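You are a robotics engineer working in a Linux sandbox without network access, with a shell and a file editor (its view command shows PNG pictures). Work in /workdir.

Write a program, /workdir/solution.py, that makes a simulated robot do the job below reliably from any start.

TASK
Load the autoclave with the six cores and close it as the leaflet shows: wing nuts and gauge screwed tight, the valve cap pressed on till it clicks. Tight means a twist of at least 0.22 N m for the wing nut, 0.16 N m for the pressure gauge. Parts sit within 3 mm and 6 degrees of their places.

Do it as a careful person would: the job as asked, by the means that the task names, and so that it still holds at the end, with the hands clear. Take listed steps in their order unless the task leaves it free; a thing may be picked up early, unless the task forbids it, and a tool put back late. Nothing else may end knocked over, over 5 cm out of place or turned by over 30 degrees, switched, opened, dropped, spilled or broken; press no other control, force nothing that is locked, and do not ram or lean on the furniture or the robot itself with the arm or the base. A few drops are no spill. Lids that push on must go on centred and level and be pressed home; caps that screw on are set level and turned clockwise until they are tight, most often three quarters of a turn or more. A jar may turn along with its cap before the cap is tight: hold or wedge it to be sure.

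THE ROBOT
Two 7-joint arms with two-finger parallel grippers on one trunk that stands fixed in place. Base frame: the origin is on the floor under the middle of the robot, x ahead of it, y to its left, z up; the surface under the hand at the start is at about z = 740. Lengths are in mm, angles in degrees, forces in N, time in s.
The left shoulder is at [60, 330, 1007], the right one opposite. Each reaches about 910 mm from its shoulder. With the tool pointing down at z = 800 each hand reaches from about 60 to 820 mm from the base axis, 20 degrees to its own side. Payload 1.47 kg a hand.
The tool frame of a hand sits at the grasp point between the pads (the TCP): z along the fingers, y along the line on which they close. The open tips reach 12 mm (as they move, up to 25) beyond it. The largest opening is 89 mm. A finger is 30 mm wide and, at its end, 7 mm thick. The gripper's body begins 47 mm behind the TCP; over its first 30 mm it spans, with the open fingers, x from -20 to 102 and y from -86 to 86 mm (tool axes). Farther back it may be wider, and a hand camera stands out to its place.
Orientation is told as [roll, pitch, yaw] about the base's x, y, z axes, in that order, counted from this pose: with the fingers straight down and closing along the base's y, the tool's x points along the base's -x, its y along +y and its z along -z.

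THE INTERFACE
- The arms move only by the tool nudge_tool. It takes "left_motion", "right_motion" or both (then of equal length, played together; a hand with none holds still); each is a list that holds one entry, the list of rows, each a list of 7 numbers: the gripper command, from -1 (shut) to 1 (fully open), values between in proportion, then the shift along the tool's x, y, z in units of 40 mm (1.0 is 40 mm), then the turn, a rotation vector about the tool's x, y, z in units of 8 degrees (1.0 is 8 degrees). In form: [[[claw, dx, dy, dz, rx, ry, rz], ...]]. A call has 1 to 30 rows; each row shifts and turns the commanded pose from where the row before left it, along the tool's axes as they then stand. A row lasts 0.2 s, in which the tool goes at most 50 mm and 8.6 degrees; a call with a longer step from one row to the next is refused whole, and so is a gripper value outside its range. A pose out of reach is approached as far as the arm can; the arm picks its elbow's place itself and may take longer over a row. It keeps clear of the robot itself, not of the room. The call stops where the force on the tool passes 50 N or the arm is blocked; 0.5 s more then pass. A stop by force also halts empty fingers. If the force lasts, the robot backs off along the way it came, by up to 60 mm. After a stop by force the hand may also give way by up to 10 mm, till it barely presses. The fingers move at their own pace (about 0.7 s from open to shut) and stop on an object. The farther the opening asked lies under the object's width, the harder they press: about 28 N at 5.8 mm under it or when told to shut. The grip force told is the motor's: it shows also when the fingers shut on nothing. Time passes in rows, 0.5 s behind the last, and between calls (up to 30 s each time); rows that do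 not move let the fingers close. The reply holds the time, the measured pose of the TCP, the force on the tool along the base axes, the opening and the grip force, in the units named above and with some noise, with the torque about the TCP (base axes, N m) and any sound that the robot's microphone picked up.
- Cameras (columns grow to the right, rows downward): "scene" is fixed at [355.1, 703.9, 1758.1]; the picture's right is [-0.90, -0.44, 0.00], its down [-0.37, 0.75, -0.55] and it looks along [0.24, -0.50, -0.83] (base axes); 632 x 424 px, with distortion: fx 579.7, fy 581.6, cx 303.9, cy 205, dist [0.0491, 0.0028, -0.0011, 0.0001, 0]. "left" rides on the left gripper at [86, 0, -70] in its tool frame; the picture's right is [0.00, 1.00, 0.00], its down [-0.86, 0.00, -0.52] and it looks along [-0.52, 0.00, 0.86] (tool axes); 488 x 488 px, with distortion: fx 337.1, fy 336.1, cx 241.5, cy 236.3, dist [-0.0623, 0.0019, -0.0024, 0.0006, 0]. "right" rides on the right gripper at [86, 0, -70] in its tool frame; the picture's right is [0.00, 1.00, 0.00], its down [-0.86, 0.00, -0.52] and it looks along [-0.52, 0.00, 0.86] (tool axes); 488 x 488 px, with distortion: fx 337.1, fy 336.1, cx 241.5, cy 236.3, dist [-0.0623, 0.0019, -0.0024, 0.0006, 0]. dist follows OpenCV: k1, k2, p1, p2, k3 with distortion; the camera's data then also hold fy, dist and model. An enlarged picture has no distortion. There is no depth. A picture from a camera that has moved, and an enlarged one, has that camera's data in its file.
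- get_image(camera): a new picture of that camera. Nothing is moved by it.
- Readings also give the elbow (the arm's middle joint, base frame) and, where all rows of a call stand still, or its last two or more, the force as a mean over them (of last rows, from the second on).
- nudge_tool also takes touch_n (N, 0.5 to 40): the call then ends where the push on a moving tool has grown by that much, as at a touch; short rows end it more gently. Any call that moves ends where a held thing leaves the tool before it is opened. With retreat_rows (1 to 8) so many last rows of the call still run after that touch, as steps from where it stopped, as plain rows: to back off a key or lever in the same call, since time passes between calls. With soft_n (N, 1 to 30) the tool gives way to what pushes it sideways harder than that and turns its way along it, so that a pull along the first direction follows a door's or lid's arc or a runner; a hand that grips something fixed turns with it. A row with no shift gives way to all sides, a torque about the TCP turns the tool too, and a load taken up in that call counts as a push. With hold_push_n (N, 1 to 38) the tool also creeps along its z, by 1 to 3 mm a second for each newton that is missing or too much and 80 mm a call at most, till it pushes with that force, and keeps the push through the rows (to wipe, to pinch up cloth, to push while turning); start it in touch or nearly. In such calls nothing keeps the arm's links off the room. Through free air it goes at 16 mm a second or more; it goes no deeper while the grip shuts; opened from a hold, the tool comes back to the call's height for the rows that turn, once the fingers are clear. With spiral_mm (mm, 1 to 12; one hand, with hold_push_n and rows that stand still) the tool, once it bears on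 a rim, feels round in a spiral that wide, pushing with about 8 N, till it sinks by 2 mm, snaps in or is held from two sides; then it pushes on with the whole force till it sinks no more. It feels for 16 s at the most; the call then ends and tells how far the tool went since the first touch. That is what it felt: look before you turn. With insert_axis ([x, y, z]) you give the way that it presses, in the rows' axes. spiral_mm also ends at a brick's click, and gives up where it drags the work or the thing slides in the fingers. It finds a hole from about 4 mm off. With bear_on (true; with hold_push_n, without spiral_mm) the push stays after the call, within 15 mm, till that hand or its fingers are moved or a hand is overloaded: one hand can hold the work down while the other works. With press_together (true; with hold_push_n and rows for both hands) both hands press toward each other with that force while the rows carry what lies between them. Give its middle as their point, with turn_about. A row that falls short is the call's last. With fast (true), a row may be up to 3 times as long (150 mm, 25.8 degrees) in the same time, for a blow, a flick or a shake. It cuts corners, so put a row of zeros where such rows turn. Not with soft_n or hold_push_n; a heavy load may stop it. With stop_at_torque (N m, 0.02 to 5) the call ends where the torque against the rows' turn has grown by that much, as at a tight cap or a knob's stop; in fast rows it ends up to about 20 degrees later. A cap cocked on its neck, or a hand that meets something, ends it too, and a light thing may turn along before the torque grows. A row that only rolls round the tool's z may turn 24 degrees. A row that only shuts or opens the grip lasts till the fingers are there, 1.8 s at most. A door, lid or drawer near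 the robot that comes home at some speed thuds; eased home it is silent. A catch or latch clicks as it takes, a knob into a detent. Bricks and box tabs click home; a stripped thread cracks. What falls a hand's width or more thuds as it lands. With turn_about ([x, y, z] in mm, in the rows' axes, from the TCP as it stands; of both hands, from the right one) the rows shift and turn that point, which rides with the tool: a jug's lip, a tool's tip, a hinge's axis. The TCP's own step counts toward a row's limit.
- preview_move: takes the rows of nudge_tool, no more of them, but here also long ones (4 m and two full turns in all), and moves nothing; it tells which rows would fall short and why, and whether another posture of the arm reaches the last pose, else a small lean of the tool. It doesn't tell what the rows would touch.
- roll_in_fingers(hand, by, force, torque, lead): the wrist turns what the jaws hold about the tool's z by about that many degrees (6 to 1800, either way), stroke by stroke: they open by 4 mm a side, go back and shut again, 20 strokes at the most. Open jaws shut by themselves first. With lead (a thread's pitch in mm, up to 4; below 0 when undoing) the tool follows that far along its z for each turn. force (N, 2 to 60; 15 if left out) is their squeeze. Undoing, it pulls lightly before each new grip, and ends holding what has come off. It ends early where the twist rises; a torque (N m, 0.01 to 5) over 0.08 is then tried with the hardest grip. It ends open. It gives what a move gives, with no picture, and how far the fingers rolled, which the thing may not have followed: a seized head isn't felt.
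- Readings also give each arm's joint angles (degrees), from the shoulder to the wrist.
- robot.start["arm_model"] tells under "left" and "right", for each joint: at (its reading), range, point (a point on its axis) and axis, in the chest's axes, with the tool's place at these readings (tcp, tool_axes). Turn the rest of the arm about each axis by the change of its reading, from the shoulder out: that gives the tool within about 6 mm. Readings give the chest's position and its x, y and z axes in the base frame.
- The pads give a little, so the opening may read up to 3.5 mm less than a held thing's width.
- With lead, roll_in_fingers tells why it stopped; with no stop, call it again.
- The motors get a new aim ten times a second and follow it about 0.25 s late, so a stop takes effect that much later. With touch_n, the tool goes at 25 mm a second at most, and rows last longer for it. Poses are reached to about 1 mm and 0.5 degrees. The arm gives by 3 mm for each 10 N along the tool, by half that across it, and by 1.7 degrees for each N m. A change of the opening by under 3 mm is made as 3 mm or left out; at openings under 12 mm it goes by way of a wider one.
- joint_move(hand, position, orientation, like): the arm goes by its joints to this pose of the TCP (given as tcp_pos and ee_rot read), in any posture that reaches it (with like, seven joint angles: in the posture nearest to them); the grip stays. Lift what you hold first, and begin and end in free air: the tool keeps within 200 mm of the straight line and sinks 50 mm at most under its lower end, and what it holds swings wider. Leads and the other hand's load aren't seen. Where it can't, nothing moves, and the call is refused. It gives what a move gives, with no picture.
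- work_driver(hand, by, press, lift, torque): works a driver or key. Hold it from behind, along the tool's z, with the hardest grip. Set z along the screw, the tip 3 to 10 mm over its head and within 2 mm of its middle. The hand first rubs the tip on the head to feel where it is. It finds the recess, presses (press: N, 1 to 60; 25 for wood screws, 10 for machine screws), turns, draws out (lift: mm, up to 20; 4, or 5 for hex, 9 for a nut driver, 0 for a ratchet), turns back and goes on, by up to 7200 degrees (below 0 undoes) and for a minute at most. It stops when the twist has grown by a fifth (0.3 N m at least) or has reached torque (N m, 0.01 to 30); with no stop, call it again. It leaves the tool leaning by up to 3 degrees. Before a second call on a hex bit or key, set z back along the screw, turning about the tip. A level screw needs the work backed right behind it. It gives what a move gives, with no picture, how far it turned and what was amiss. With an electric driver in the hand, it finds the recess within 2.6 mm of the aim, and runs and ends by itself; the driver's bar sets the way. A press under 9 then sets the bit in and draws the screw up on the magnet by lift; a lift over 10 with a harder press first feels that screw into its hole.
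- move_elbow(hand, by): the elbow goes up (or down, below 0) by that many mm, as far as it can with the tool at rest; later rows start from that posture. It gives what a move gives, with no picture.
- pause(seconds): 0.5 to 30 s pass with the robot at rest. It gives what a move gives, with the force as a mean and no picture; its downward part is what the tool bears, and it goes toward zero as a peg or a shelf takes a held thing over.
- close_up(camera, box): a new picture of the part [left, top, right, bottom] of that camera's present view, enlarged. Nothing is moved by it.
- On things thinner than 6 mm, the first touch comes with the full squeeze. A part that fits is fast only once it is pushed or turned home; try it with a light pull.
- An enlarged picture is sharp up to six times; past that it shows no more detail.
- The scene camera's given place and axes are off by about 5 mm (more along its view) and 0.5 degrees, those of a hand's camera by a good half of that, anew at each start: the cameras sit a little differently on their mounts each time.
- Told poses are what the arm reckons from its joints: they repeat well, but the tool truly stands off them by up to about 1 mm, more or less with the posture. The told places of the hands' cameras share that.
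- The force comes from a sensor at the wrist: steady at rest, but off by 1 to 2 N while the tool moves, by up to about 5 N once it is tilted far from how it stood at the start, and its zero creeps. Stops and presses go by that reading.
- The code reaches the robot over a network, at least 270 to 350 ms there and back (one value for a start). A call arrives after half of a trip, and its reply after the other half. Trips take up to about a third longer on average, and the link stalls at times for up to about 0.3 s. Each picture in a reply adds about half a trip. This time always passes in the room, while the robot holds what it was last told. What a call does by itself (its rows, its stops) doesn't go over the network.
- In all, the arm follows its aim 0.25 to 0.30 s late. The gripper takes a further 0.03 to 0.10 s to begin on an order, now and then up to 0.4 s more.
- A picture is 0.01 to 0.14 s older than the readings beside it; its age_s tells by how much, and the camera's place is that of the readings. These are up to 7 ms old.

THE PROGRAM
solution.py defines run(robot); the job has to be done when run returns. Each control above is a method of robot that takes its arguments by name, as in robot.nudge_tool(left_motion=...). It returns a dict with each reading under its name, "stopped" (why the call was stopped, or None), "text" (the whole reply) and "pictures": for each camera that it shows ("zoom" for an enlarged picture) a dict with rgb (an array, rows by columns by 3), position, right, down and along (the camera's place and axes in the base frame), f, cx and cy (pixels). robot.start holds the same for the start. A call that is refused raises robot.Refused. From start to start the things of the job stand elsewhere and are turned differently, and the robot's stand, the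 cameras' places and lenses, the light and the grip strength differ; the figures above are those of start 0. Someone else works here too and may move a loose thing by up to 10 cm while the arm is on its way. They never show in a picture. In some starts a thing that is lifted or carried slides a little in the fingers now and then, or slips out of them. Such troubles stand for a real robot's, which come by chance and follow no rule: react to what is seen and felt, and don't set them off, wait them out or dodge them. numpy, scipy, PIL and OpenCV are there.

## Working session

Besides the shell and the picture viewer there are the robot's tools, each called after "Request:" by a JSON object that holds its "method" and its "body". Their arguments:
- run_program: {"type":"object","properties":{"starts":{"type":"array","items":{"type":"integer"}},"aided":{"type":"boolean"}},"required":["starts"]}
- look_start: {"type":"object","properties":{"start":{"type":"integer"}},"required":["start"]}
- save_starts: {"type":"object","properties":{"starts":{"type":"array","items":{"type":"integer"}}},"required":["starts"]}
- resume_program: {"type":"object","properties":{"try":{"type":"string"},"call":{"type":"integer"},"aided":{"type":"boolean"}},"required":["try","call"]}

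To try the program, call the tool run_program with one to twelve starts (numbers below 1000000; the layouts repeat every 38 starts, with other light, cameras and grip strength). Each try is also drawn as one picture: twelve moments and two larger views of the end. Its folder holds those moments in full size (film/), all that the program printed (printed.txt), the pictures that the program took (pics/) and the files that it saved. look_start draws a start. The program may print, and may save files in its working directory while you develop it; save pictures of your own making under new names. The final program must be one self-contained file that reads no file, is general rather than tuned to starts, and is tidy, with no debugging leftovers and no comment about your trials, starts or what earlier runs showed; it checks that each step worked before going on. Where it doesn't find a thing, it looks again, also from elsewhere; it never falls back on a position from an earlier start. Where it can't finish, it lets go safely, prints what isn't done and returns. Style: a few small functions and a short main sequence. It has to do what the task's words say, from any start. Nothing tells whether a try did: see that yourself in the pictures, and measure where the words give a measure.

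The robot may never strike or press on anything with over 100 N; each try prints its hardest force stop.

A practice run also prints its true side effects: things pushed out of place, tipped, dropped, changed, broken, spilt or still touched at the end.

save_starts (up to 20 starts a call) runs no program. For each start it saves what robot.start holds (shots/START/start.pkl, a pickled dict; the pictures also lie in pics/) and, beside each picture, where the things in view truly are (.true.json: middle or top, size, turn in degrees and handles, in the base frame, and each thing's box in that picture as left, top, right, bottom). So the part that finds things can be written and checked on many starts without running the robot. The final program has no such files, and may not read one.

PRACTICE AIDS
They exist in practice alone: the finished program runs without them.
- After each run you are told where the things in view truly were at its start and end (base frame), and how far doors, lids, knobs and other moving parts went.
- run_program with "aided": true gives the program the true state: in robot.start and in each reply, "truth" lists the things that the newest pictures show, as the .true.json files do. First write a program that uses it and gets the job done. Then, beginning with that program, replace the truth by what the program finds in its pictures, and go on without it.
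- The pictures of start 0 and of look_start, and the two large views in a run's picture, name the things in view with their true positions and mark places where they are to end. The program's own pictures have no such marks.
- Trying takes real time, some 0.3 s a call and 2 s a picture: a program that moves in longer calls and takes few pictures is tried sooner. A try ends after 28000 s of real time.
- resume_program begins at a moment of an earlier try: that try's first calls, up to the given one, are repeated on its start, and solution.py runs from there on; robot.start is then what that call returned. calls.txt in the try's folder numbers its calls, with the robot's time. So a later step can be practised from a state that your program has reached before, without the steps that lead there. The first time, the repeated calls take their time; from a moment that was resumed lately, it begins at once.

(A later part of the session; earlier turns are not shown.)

```bash
cd /workdir && cat src/i_steps.py src/x_dev.py src/y9.py src/y10.py t6.py mk.sh ck.sh lg.sh
```

```text
# ---------------------------------------------------------------- fastening

Thread = namedtuple("Thread", "pitch home tips thickness opening torque")
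THREADS = {NUT: Thread(1.25, 19, 16, 4, 48, 0.4), GAUGE: Thread(1.5, 40, 40, 22, 64, 0.34)}


def overhead(bench, point):
    """The arm that reaches the point from the most nearly upright, and its pose there at the end of a stroke."""
    options = []
    for arm, lean in product(bench.arms, (0, 1.5, 3, 5)):
        bearing = heading(point - arm.shoulder)
        end = pose(point, turn(polar(lean, bearing - 90)) @ pointing(bearing + 90)) @ pose([0, 0, -tip_reach(4)])
        options.append((min(arm.solve(end)[1][0], -6) - 2 * lean + (arm is bench.working), arm, end))
    return max(options, key=lambda option: option[0])[1:]


def tighten(arm, limit, torque):
    """Creeps round by up to so many degrees; tells whether the twist, read at rest, got this high."""
    while limit > 0:
        before = arm.aim
        if arm.move(before @ spin(25), twist=1, stop_at_torque=max(0.05, torque - max(0, arm.torque[2]))):
            show(arm, "    creep")  #D
            for _ in range(4):
                arm.move(arm.aim @ spin(1), rest=2)
                log("    twist", round(torque, 2), arm.torque, arm.width)  #D
                if arm.torque[2] >= torque:
                    return True
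        limit -= max(4, wrap(heading(before[:3, 1]) - heading(arm.aim[:3, 1])))
        log("    crept", round(limit), arm.torque, arm.width)  #D
    return False


def screw(bench, kind, seat, tight):
    """Turns a part by its flat faces, half a turn at a time, until it is nearly home or tight. Its seat follows."""
    thread = THREADS[kind]
    arm, end = overhead(bench, apply(bench.pot @ seat, [0, 0, thread.tips]))
    left, arm.opening = wrap(heading((bench.pot @ seat)[:3, 0]) - heading(end[:3, 1]), 180) + 90, thread.opening
    glide(bench, arm, end @ spin(-left))
    if lower(arm, end @ spin(-left)) > 3:
        raise Trouble(f"the hand does not get down to the {kind.name}")
    rubs = False
    for _ in range(24):
        start, zero = arm.aim, arm.torque[2]
        arm.grip(0)
        if abs(arm.width - thread.thickness) > 2.5:
            raise Trouble(f"the jaws have missed the {kind.name}")
        free = min(left, (seat[2, 3] - thread.home) / thread.pitch * 360 - 60)
        if free > 5 and not rubs:
            rubs = arm.move(start @ spin(free / 2), start @ spin(free), twist=12, stop_at_torque=0.12)
            done = not tight and (rubs or free < left)
        else:
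            done = not tight or tighten(arm, left - 10, zero + thread.torque)
        stroke = wrap(heading(start[:3, 1]) - heading(arm.aim[:3, 1]) - 90) + 90
        sunk = min(thread.pitch * stroke / 360, seat[2, 3] - thread.home)
        seat[:], left, arm.opening = raised(seat, -sunk) @ spin(-stroke), left - stroke, thread.opening
        show(arm, f"  stroke {stroke:.0f} z {seat[2, 3]:.2f}")  #D
        if done:
            log("  screwed", kind.name, tight, desc(seat), "to go", round((seat[2, 3] - thread.home) / thread.pitch * 360))  #D
            arm.move(arm.aim, raised(arm.aim, 40), step=10)
            return
        end, back = raised(end, -sunk), 180 * (left < 40)
        arm.move(arm.aim, *[end @ spin(-left - back * share) for share in (0, 0.5, 1)], twist=23.5)
        left += back
    raise Trouble(f"the {kind.name} does not get tight")


def press(bench, kind, seat):
    """Presses the cap home with the shut finger tips, which keep clear of the gauge."""
    frame, heard = bench.pot @ seat, "".join(arm.heard for arm in bench.arms)
    outward = heading(frame[:3, 3] - bench.pot[:3, 3])
    top = apply(frame, [0, 0, 23 + tip_reach(0)]) + polar(7, outward)
    tools = np.array([pose(top, pointing(outward + yaw)) for yaw in (0, 180)])
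    arm, tool = tips_over(bench, tools, np.ones(2, bool))
    arm.heard = heard
    if not 0.5 < lower(arm, tool) < 7:
        raise Trouble(f"the {kind.name} is not felt on the valve")
    zero = arm.force[2]
    for _ in range(14):
        arm.move(raised(arm.aim, -2), step=1, rest=2)
        show(arm, "  press")  #D
        clicked = "snap" in arm.heard or "click" in arm.heard
        if arm.force[2] - zero > (15 if clicked else 36):
            break
    arm.move(raised(arm.aim, 60), step=10)
    if not clicked:
        raise Trouble(f"the {kind.name} has not clicked")


# ---------------------------------------------------------------- the steps

def check(bench, kind, seat):
    """Looks at a seat from two sides; returns the pose of the part on it, or None. Both are in the pot's axes."""
    views, radius = [], kind.shape.radius + (55 if kind is CORE else 15)
    for leans in ((16, 26, 8), (-14, -7, 0)):
        goal = bench.pot @ seat
        views.append(watch(bench, bench.working, middle(kind, goal), 230, radius, (180, 130, 230, 100, 260), leans=leans))
        refit_pot(bench, bench.working, (kind.shape, goal))
        views[-1].rebase(bench.pot)
    frame, share = best_fit(views, kind, list(seat @ np.array(standing(180) if kind in THREADS else standing())), 0.9)
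    log("  check", kind.name, desc(frame), "seat", desc(seat), round(share, 2))  #D
    for view in views: drawn(view, (kind.shape, frame), name=f"check{views.index(view)}_" + kind.name)  #D
    empty = fit(views, RING, seat, (1, 1, 0.1, 0.1, 0.1, 0.1), 2)[1] - 0.1 if kind is CORE else 0
    log("    empty", empty)  #D
    if share < max(0.45, empty) or frame[2, 3] < seat[2, 3] - 3:
        return None
    if kind is CORE:
        refit_tray(bench, views, frame)
    return frame


def refit_tray(bench, views, core):
    """Follows the tray that was put in last, which a core may have nudged."""
    shape, seat = [entry for entry in bench.fitted if entry[0] is not CORE.shape][-1]
    for view in views:
        view.blockers = [entry for entry in view.blockers if entry[0] is not shape] + [(CORE.shape, core)]
    frame, share = fit(views, shape, seat, (1, 1, 0.03, 0.05, 0.05, 2), 2)
    log("  tray", desc(seat), "->", desc(frame), round(share, 2), "core in tray", apply(inverse(frame), core[:3, 3]))  #D
    if share > 0.4:
        seat[:] = frame


def sits(frame, seats):
    """Whether a part in this pose is in its place."""
    askew = np.abs(wrap(heading(frame[:3, 0]) - heading(seats[:, :3, 0].T))).min()
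    return apart(frame, seats[0]) < 2.8 and frame[2, 3] - seats[0, 2, 3] < 3 and slant(frame) < 5.5 and askew < 4


def persist(step, bench, kind, *details):
    """Repeats a step that runs into trouble, each time a little differently."""
    bench.doubt, bench.relays, bench.near = 0, 0, None
    while True:
        try:
            return step(bench, kind, *details)
        except (Trouble, bench.robot.Refused) as trouble:
            log("TROUBLE", trouble)  #D
            bench.doubt, bench.near = bench.doubt + 0.3, bench.working.pose[:3, 3]
            let_go(bench.working)
            if bench.doubt > 1.3: raise Lost(trouble)  #D
            if bench.doubt > 3:
                raise Lost(trouble) from None


def install(bench, kind, seats, base=np.eye(4)):
    """Fetches a part and sets it on one of the seats on the base. That and the pose returned are in the pot's axes."""
    if EMPTY and not bench.doubt and sum(s is kind.shape for s, _ in bench.fitted) in (0, 1, 3): log("EMPTY", check(bench, kind, base @ seats[0]) is None)  #D
    frame = check(bench, kind, base @ seats[0]) if bench.doubt else None
    for _ in range(7):
        placed, goals = True, base @ seats
        if frame is not None and sits(frame, goals):
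            seat = pose([*frame[:2, 3], goals[0, 2, 3]]) @ spin(heading(frame[:3, 0]))
            bench.fitted.append((kind.shape, seat))
            keep(bench)  #D
            return seat
        if frame is not None and kind is CORE and slant(frame) < 25:
            coax(bench, bench.pot @ frame, bench.pot @ goals[0])
        else:
            frame = find(bench, kind, bench.near) if frame is None else bench.pot @ frame
            goal, placed = carry(bench, kind, frame, bench.pot @ goals)
            bench.near = middle(kind, goal)
        frame = check(bench, kind, goals[0]) if placed else None
    raise Trouble(f"the {kind.name} does not go into its place")


def load_tray(bench, kind, seat, level):
    """Puts a tray into the pot and a core into each of its rings. Returns the tray's pose."""
    tray = persist(install, bench, kind, seat @ kind.turns)
    for ring in RINGS:
        persist(install, bench, CORE, pose(ring + level * UP) @ ANY_TURN, tray)
    return tray


def assemble(bench):
    find_pot(bench)
    carrier = load_tray(bench, CARRIER, pose(-80 * UP), 4)
    load_tray(bench, SHELF, pose([*carrier[:2, 3], -46]), 3)
    persist(install, bench, SEAL, ANY_TURN)
    persist(install, bench, LID, pose(8 * UP) @ spin(-90) @ LID.turns)
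    for stud in STUDS:
        persist(install, bench, WASHER, pose(stud + 14 * UP) @ ANY_TURN)
    nuts = []
    for stud in STUDS:
        nuts.append(persist(install, bench, NUT, pose(stud + 26.5 * UP) @ ANY_TURN))
        persist(screw, bench, NUT, nuts[-1], False)
    for nut in nuts[::2] + nuts[1::2]:
        persist(screw, bench, NUT, nut, True)
    persist(screw, bench, GAUGE, persist(install, bench, GAUGE, pose(44.5 * UP) @ ANY_TURN), True)
    persist(press, bench, CAP, persist(install, bench, CAP, pose(polar(36, -90, 20.5)) @ ANY_TURN))


import pickle,os,glob,json,time
EMPTY=True;LOG=open('log.txt','w');SHOT=[0];ROB=[None]
np.set_printoptions(precision=2,suppress=True,linewidth=200)
def log(*a): print(f'{ROB[0].n if ROB[0] else 0:4d}',*[round(x,2) if isinstance(x,float) else x for x in a],file=LOG,flush=True)
def desc(T):
    return f"[{T[0,3]:.1f} {T[1,3]:.1f} {T[2,3]:.1f} sl{slant(T):.1f}@{heading(T[:3,2]):.0f} hx{heading(T[:3,0]):.1f}]"
def show(a,t=''):
    log(t,a.name,desc(a.pose),'err',a.pose[:3,3]-a.aim[:3,3],'w',a.width,'F',a.force,'T',a.torque,*[l[:300].replace("the force on the tool changed by as much as was asked; the commanded pose now lies on the row's line, as far along as the tool got",'TOUCH') for l in a.text.split('\n') if not l.startswith(('left_','right_','chest','left joints','right joints','stops so far'))])
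class Counted:
    """counts calls, keeps the last reply"""
    def __init__(s,robot):
        s.r=robot;s.n=0;s.start=dict(robot.start);s.Refused=robot.Refused;s.last=robot.start;ROB[0]=s
        if 'arm_model' not in s.start: s.start['arm_model']=pickle.load(open('/workdir/shots/0/start.pkl','rb'))['arm_model']
    def __getattr__(s,k):
        def f(**kw):
            s.n+=1;r=getattr(s.r,k)(**kw);s.last=r
            for l in r['text'].split('\n'):
                if any(w in l for w in ('sound','heard','thud','click','crack','left the','slip')): log('   !!',l[:200])
            return r
        return f
def drawn(v,*sf,name=None):
    im=v.rgb.astype(np.uint8).copy()
    for s,f in sf:
        for u in v.project(apply(f,s.outline(v,f)[0])): cv2.circle(im,tuple(np.round(u*16).astype(int).tolist()),12,(0,255,0),-1,cv2.LINE_AA,4)
    n=f'{ROB[0].n:04d}_{name}'.replace(' ','');cv2.putText(im,n,(5,22),0,.7,(255,255,0),2)
    cv2.imwrite(n+'.jpg',im[...,::-1])
def truths(robot,*names):
    for t in robot.last.get('truth',[]):
        if not names or any(n in t['name'] for n in names): log('   truth',t['name'],t['centre'],t['yaw'],t['tilt'],t['foot_top_z'])
def keep(bench,name='bench'):
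    """state for resumed experiments"""
    pickle.dump(dict(pot=bench.pot,fitted=[([k.name for k in KINDS if k.shape is s][0],f) for s,f in bench.fitted],ground=bench.ground.astype(np.uint16),bulky=bench.bulky,working=bench.working.name,
        arms=[(a.mount,a.tint,a.opening,a.aim) for a in bench.arms]),open(f'{name}{ROB[0].n}.pkl','wb'))
def restore(bench,path):
    D=pickle.load(open(path,'rb'));bench.pot=D['pot'];bench.fitted=[({k.name:k for k in KINDS}[n].shape,f) for n,f in D['fitted']]
    bench.ground=D['ground'].astype(np.float32);bench.bulky=D['bulky'];bench.working=[a for a in bench.arms if a.name==D['working']][0]
    for a,x in zip(bench.arms,D['arms']): a.mount,a.tint,a.opening,a.aim=x


def run(robot):
    robot=Counted(robot);bench=Bench(robot)
    try:
        assemble(bench)
    except Lost as e:
        log('LOST',e);print('LOST',e)
    bench.use(bench.arms[0] if bench.working is bench.arms[1] else bench.arms[1])


def run(robot):
    robot=Counted(robot);bench=Bench(robot)
    try:
        find_pot(bench)
        for near in (bench.pot[:3,3]+([108,54,0] if bench.pot[1,3]>0 else [-113,-23,0]),np.array([600,-350,740.])):
          try:
            f=find(bench,NUT,near);drag(bench,NUT,f);let_go(bench.working);find(bench,NUT,bench.working.pose[:3,3])
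          except Trouble as t: log('TROUBLE',t);let_go(bench.working)
        survey(bench)
        carrier = load_tray(bench, CARRIER, pose(-80 * UP), 4)
    except Lost as e:
        log('LOST',e);print('LOST',e)
"""planner coverage with random poses: t6.py kind count"""
import sys,time,pickle,core
from core import *
LOGS=[]
core.log=lambda *a:LOGS.append(a)
def desc(T): return f"[{T[0,3]:.0f} {T[1,3]:.0f} {T[2,3]:.0f} sl{slant(T):.0f}@{heading(T[:3,2]):.0f} hx{heading(T[:3,0]):.0f}]"
core.desc=desc
class Rb: start=pickle.load(open('shots/0/start.pkl','rb'));Refused=Exception
name,count=sys.argv[1],int(sys.argv[2]);rng=np.random.default_rng(int(sys.argv[3]) if len(sys.argv)>3 else 0)
def stage(name):
    F=[(CARRIER,pose(-80*UP))];k=rng.integers(3)
    if name=='carrier': return CARRIER,[],pose(-80*UP)@CARRIER.turns
    if name=='low': return CORE,F+[(CORE,pose(r-76*UP)) for r in RINGS[:k]],pose(RINGS[k]-76*UP)@ANY_TURN
    if name=='shelf': return SHELF,F,pose(-46*UP)@SHELF.turns
    F+=[(SHELF,pose(-46*UP))]
    if name=='high': return CORE,F+[(CORE,pose(r-43*UP)) for r in RINGS[:k]],pose(RINGS[k]-43*UP)@ANY_TURN
    if name=='seal': return SEAL,F,SEAL.turns
    F=[(SEAL,pose())]
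    if name=='lid': return LID,F,pose(8*UP)@spin(-90)@LID.turns
    F+=[(LID,pose(8*UP)@spin(-90))];k=rng.integers(4)
    F+=[(WASHER,pose(s+14*UP)) for s in STUDS]
    if name=='nut': return NUT,F+[(NUT,pose(s+19*UP)@spin(rng.uniform(0,180))) for s in STUDS[:k]],pose(STUDS[k]+26.5*UP)@ANY_TURN
    F+=[(NUT,pose(s+19*UP)@spin(rng.uniform(0,180))) for s in STUDS]
    if name=='gauge': return GAUGE,F,pose(44.5*UP)@ANY_TURN
    F+=[(GAUGE,pose(40*UP)@spin(rng.uniform(0,180)))]
    return CAP,F,pose(polar(36,-90,20.5))@ANY_TURN
for i in range(count):
    b=Bench(Rb);b.ground[:]=TABLE;b.pot=pose([rng.choice([497,547,597,647]),rng.choice([-91,-41,9,59,109]),840])
    kind,F,seats=stage(name);b.fitted=[(k.shape,f) for k,f in F];side=1 if name in('carrier','low','high','shelf','seal') else -1
    R=cv2.distanceTransform(np.uint8(heights(b.things())==TABLE),cv2.DIST_L2,5)
    while True:
        p=np.array([b.pot[0,3]+rng.uniform(-215,230),b.pot[1,3]+side*rng.uniform(-90,480),TABLE])
        if under(R,p)>kind.shape.radius*(.8 if kind.shape.radius>40 else 1)+4 and np.linalg.norm((p-b.nearest(p).shoulder)[:2])<860: break
    rest=(lying(8)[0] if kind is NUT else lying(11)[0] if kind is GAUGE else np.eye(4));rest=spin(rng.uniform(0,360))@rest
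    fr=pose([*(p-apply(rest,kind.shape.middle))[:2],TABLE])@rest;t=time.time();out=[]
    for hop in range(6):
        ch=plan(b,kind,fr,S:=b.pot@seats)
        if ch is None:
            core.glide=lambda *a:None;core.lower=lambda *a:9
            drag(b,kind,fr);L=LOGS[-1];out.append('RAKE %s %s'%(L[2],L[3][0]))
            if not np.isfinite(L[2]): out.append('FAIL');break
            a,c=np.zeros(3),L[5];fr=pose((c-a)*.75)@spin(0)@fr;out[-1]+=f' {c-a} {L[4]}';continue
        arm,grip,tool,part,goals=ch
        c,goal,rise=landing([b.relief(m) for m in (2,5)],arm,grip,inverse(tool)@part,goals,kind.drop if goals is S else 3)
        h=inverse(part)@tool
        out.append(f"{arm.name[0]} g{kind.grips.index(grip)} c{LOGS[-1][4]:.1f} t{180-slant(tool):.0f}/{180-slant(goal@h):.0f} r{rise:.0f}"+(f" d{24-apply(h,[0,0,tip_reach(28)])[2]:.0f}" if kind is CORE else ""))
        if goals is S: break
        fr=goal
    else: out.append('LOOP')
    print(b.pot[:2,3],p[:2].round(),round(np.linalg.norm((p-b.nearest(p).shoulder)[:2])),' | '.join(out),f'{time.time()-t:.0f}s',flush=True)
#!/bin/bash
# mk.sh yN : core + dev helpers + main yN
cd /workdir; cat src/[a-w]_*.py src/x_dev.py src/$1.py > solution.py; cat src/[a-w]_*.py > core.py; python3 -m py_compile solution.py
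#!/bin/bash
# ck.sh run : checks, troubles, sets in short
grep -E "check |empty|EMPTY|TROUBLE|set: |LOST|!!|screwed|BLOCKED|drag |relay|refused|UNWIND" /workdir/runs/$1/log.txt | sed -E -e 's/ part \[.*//' -e 's/ seat \[[^]]*\]//' -e 's/ tool \[.*//' -e 's/sl([0-9.]+)@-?[0-9]+/sl\1/' | awk '{ if ($2=="empty") {printf " e%s",$3} else if ($2=="EMPTY") {printf " EMPTY=%s",$3} else if ($2=="set:") {if (last!="set") printf "\n%s set",$1; printf " %s/%s",$4,$6} else {$1=$1; printf "\n%s",substr($0,1,150)}; last=($2=="set:")?"set":"" }'; echo
#!/bin/bash
# lg.sh run [grep -v pattern] : compact log
sed -e 's/clock: //' -e 's/stopped in row [0-9]* ([a-z]* hand): //' -e 's/; the commanded pose is now the measured one//' -e 's/the torque grew by the amount asked/TORQUE/' /workdir/runs/$1/log.txt | grep -v -E "${2:-^$}" | cut -c1-${3:-220}
```

```bash
cd /workdir && ./lg.sh 038_start4 'off|miss|steer|firm|twist|creep|crept' 420 | awk '$1>=772 && $1<=800' | head -30; ./ck.sh 038_start3 | awk '$1>=713' | head -40
```

```text
 773   stroke 180 z 19.97 right [644.4 57.2 899.6 sl179.7@123 hx-56.8] err [-0.57  0.39 -1.06] w 4.4 F [-2.4  0.   0.5] T [ 0.03  0.17 -0.02] 1477.2
 776   stroke 180 z 19.34 right [643.9 57.9 899.0 sl179.7@105 hx-56.5] err [-1.07  1.09 -1.03] w 4.4 F [-1.1  2.9  0.4] T [-0.08 -0.02  0.02] 1486.5
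 779   stroke 38 z 19.21 right [644.6 56.4 899.1 sl179.9@130 hx85.4] err [-0.37 -0.41 -0.31] w 4.4 F [-2.7 -0.4  0.9] T [-0.04  0.03  0.02] 1493.1
 779   screwed wing nut False [46.6 46.9 19.2 sl0.0@0 hx85.1] to go 60
 781 BLOCKED [ 32.9  77.2   2.1  -3.6   1.8 104.3 -41.4] right [629.9 57.2 948.2 sl175.8@95 hx75.2] err [0. 0. 0.] w 88.9 F [-0.1  0.3  0.5] T [-0.04 -0.04 -0.02] 1497.3 right hand out of reach, approached as far as the arm can: row 3 (row 3: joint 4 at its end (1 is at the shoulder); short by 6.0 mm and 4.0 degrees)
 781 TROUBLE the hand's move was cut short
 788   pot [598.4 9.8 840.6 sl0.1@109 hx0.2] 0.87
 792   pot [598.4 10.2 840.2 sl0.1@104 hx0.1] 0.94
 792     level [-46.4 49.3 25.6 sl0.1@160 hx14.6] 0.25 loose [0.23, 0.26, 0.2, 0.28, 0.24, 0.21, 0.27, 0.26, 0.28, 0.31, 0.29, 0.24, 0.25, 0.27, 0.24, 0.27, 0.28, 0.25]
 792   check wing nut [-46.4 49.3 25.6 sl0.1@160 hx14.6] seat [-46.7 46.7 26.5 sl0.0@0 hx0.0] 0.25
 792     empty 0
 796 inspect wing nut [629.9  57.2 948.2] score 0 False
713 check washer [46.6 -46.5 14.0 sl0.1 hx1.5] 0.9 e0
721 check wing nut [48.2 45.0 23.3 sl0.6 hx151.5] 0.43 e0 EMPTY=True
727 plan wing nut right cost 0.0 of 116 relay [510.0 175.0 748.0 sl90.0 hx-149.0]
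744 set -3.0/-0.2
756 plan wing nut left cost 0.15 of 30 relay [510.0 175.0 748.0 sl90.0 hx-149.0]
765 !! stopped in row 6 (left hand): the held thing left the tool; the commanded pose is now the measured one
765 BLOCKED [ 22.6 7.4 -3.8 126.7 1.4 46.2 -91.6] left [499.6 178.6 860.9 sl179.5 hx-109.3] err [0. 0. 0.] w 0.0 F [-0.1 0.1 -0.3] T [ 0.04 -0.04 0. ]
766 TROUBLE the hand's move was cut short
777 check wing nut [46.6 44.1 26.6 sl0.2 hx54.5] 0.34 e0
802 set -3.0/5.7 -3.0/6.6 -3.0/0.5
829 check wing nut [46.4 46.8 26.1 sl0.1 hx31.2] 0.94 e0
868 screwed wing nut False [46.4 46.8 19.2 sl0.0 hx91.2] to go 60
877 check wing nut [-45.4 45.4 29.1 sl0.2 hx36.1] 0.39 e0 EMPTY=True
885 drag wing nut 6.74 right [384.9 -297.5 784.0 sl135.0 hx-0.0] [-13.02 -73.86 0. ]
890 !! heard: thud, thud
890 TROUBLE the wing nut lies where no hand can take it
901 check wing nut [-45.1 47.0 23.0 sl0.2 hx67.3] 0.35 e0
916 drag wing nut 5.31 left [493.0 27.2 784.4 sl155.0 hx-160.0] [-57.45 48.21 0. ]
922 TROUBLE the wing nut lies where no hand can take it
933 check wing nut [-45.5 47.3 24.6 sl0.2 hx61.0] 0.38 e0
940 UNWIND [-77.4 -13.5 120.7 134.8 -35.7 27. 91.8] (array([[ 44.96, 7.44, -0.52, 132.91, -52.04, 34.54, 102.74]]), array([25.07]))
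945 drag wing nut 3.81 right [484.7 38.8 779.4 sl180.0 hx140.0] [-57.45 -48.21 0. ]
953 TROUBLE the wing nut lies where no hand can take it
964 check wing nut [-50.1 45.9 24.9 sl0.1 hx18.1] 0.31 e0
976 drag wing nut 3.86 left [482.9 28.4 779.7 sl180.0 hx-160.0] [-57.45 48.21 0. ]
982 TROUBLE the wing nut lies where no hand can take it
993 check wing nut [-45.8 44.7 28.2 sl0.3 hx78.3] 0.37 e0
1000 plan wing nut right cost 0.21 of 32 relay [435.0 55.0 748.0 sl90.0 hx-166.2]
1018 set -3.0/-0.7
1030 plan wing nut left cost 0.43 of 36 relay [435.0 25.0 748.0 sl90.0 hx-169.1]
1045 set -1.4/-0.9
1055 plan wing nut left cost 0.5 of 30 relay [435.0 40.0 748.0 sl90.0 hx-167.7]
1069 set -2.5/-0.4
1080 plan wing nut left cost 0.59 of 23 relay [435.0 40.0 748.0 sl90.0 hx-167.7]
1096 set -3.0/-0.5
1107 plan wing nut left cost 0.79 of 28 relay [435.0 40.0 748.0 sl90.0 hx-167.7]
1125 set -2.6/0.2
1135 plan wing nut left cost 0.6 of 27 relay [435.0 25.0 748.0 sl90.0 hx-169.1]
1153 set -3.0/-0.5
1163 plan wing nut left cost 0.63 of 27 relay [435.0 40.0 748.0 sl90.0 hx-167.7]
```

```bash
cd /workdir && for r in runs/03[4-8]*; do echo $r; grep -E "check (carrier|shelf|seal|lid|washer|wing|gauge|valve)" $r/log.txt | awk '{k=$3; s[k]=s[k]" "$NF} END{for(k in s) print "  ",k,s[k]}' | cut -c1-200; done; cat ed.py
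```

```text
runs/034_start0
runs/034_start8
runs/035_start1
   carrier  0.12 0.93
runs/035_start6
   carrier  0.11 0.94
runs/036_start39
   carrier  0.94
runs/036_start44
   carrier  0.91
runs/037_start44
   carrier  0.92
runs/037_start77
   carrier  0.93
runs/038_start3
   shelf  0.84 0.93
   washer  0.54 0.87 0.48 0.83 0.73 0.41 0.9
   lid  0.45 0.8
   wing  0.43 0.34 0.94 0.39 0.35 0.38 0.31 0.37
   carrier  0.25 0.94
   seal  0.36 0.83
runs/038_start4
   shelf  0.85 0.93
   washer  0.46 0.79 0.39 0.71 0.66 0.47 0.77
   lid  0.29 0.76
   wing  0.25 0.66 0.25 0.82 0.24 0.29 0.26 0.29
   carrier  0.1 0.95
   seal  0.4 0.78
def sub(p,a,b):
    p='/workdir/src/'+p;s=open(p).read();assert s.count(a)==1,(p,a,s.count(a));open(p,'w').write(s.replace(a,b))
def between(p,a,b,new):
    p='/workdir/src/'+p;s=open(p).read();i=s.index(a);j=s.index(b,i) if b else len(s);open(p,'w').write(s[:i]+new+s[j:])
```

```bash
cd /workdir && grep -E -A2 "check (shelf|washer)" runs/038_start3/log.txt | grep -v -- "--" | cut -c1-150 | head -24; ls runs/038_start3/*check*washer* runs/038_start4/*check*washer*
```

```text
 268   check shelf [0.1 1.8 -79.6 sl0.1@-22 hx0.3] seat [0.2 1.8 -46.0 sl0.0@0 hx0.0] 0.84
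 268     empty 0
 268 EMPTY True
 305   check shelf [0.2 1.7 -45.5 sl0.2@1 hx-0.6] seat [0.2 1.8 -46.0 sl0.0@0 hx0.0] 0.93
 305     empty 0
 309   pot [597.8 9.0 840.2 sl0.2@110 hx-0.0] 0.95
 518   check washer [46.8 46.9 14.1 sl18.7@31 hx0.5] seat [46.7 46.7 14.0 sl0.0@0 hx0.0] 0.54
 518     empty 0
 518 EMPTY False
 571   check washer [46.6 47.2 13.7 sl0.0@95 hx1.7] seat [46.7 46.7 14.0 sl0.0@0 hx0.0] 0.87
 571     empty 0
 575   pot [597.7 9.1 840.3 sl0.1@99 hx0.0] 0.93
 579   check washer [-46.6 46.8 10.6 sl0.2@113 hx-2.7] seat [-46.7 46.7 14.0 sl0.0@0 hx0.0] 0.48
 579     empty 0
 579 EMPTY True
 622   check washer [-47.5 46.6 14.5 sl0.1@146 hx-5.2] seat [-46.7 46.7 14.0 sl0.0@0 hx0.0] 0.83
 622     empty 0
 625 inspect washer [ 407.95 -341.05  742.5 ] score 0.86 [408.0 -342.0 740.0 sl0.0@0 hx0.0]
 661   check washer [-46.4 -46.5 14.4 sl0.1@-97 hx-5.0] seat [-46.7 -46.7 14.0 sl0.0@0 hx0.0] 0.73
 661     empty 0
 662 ELBOW [139.6 -24.6 -99.8 110.3 -33.4  51.5  22.3] [ 147.9  -14.5 -112.4  111.3  -19.3   47.2   13.1] [ 0.17  0.2  -0.57] None
 673   check washer [47.2 -47.2 12.4 sl0.2@-130 hx6.2] seat [46.7 -46.7 14.0 sl0.0@0 hx0.0] 0.41
 673     empty 0
 673 EMPTY True
runs/038_start3/0518_check0_washer.jpg
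runs/038_start3/0518_check1_washer.jpg
runs/038_start3/0571_check0_washer.jpg
runs/038_start3/0571_check1_washer.jpg
runs/038_start3/0579_check0_washer.jpg
runs/038_start3/0579_check1_washer.jpg
runs/038_start3/0622_check0_washer.jpg
runs/038_start3/0622_check1_washer.jpg
runs/038_start3/0661_check0_washer.jpg
runs/038_start3/0661_check1_washer.jpg
runs/038_start3/0673_check0_washer.jpg
runs/038_start3/0673_check1_washer.jpg
runs/038_start3/0713_check0_washer.jpg
runs/038_start3/0713_check1_washer.jpg
runs/038_start4/0515_check0_washer.jpg
runs/038_start4/0515_check1_washer.jpg
runs/038_start4/0553_check0_washer.jpg
runs/038_start4/0553_check1_washer.jpg
runs/038_start4/0561_check0_washer.jpg
runs/038_start4/0561_check1_washer.jpg
runs/038_start4/0603_check0_washer.jpg
runs/038_start4/0603_check1_washer.jpg
runs/038_start4/0645_check0_washer.jpg
runs/038_start4/0645_check1_washer.jpg
runs/038_start4/0654_check0_washer.jpg
runs/038_start4/0654_check1_washer.jpg
runs/038_start4/0695_check0_washer.jpg
runs/038_start4/0695_check1_washer.jpg
```

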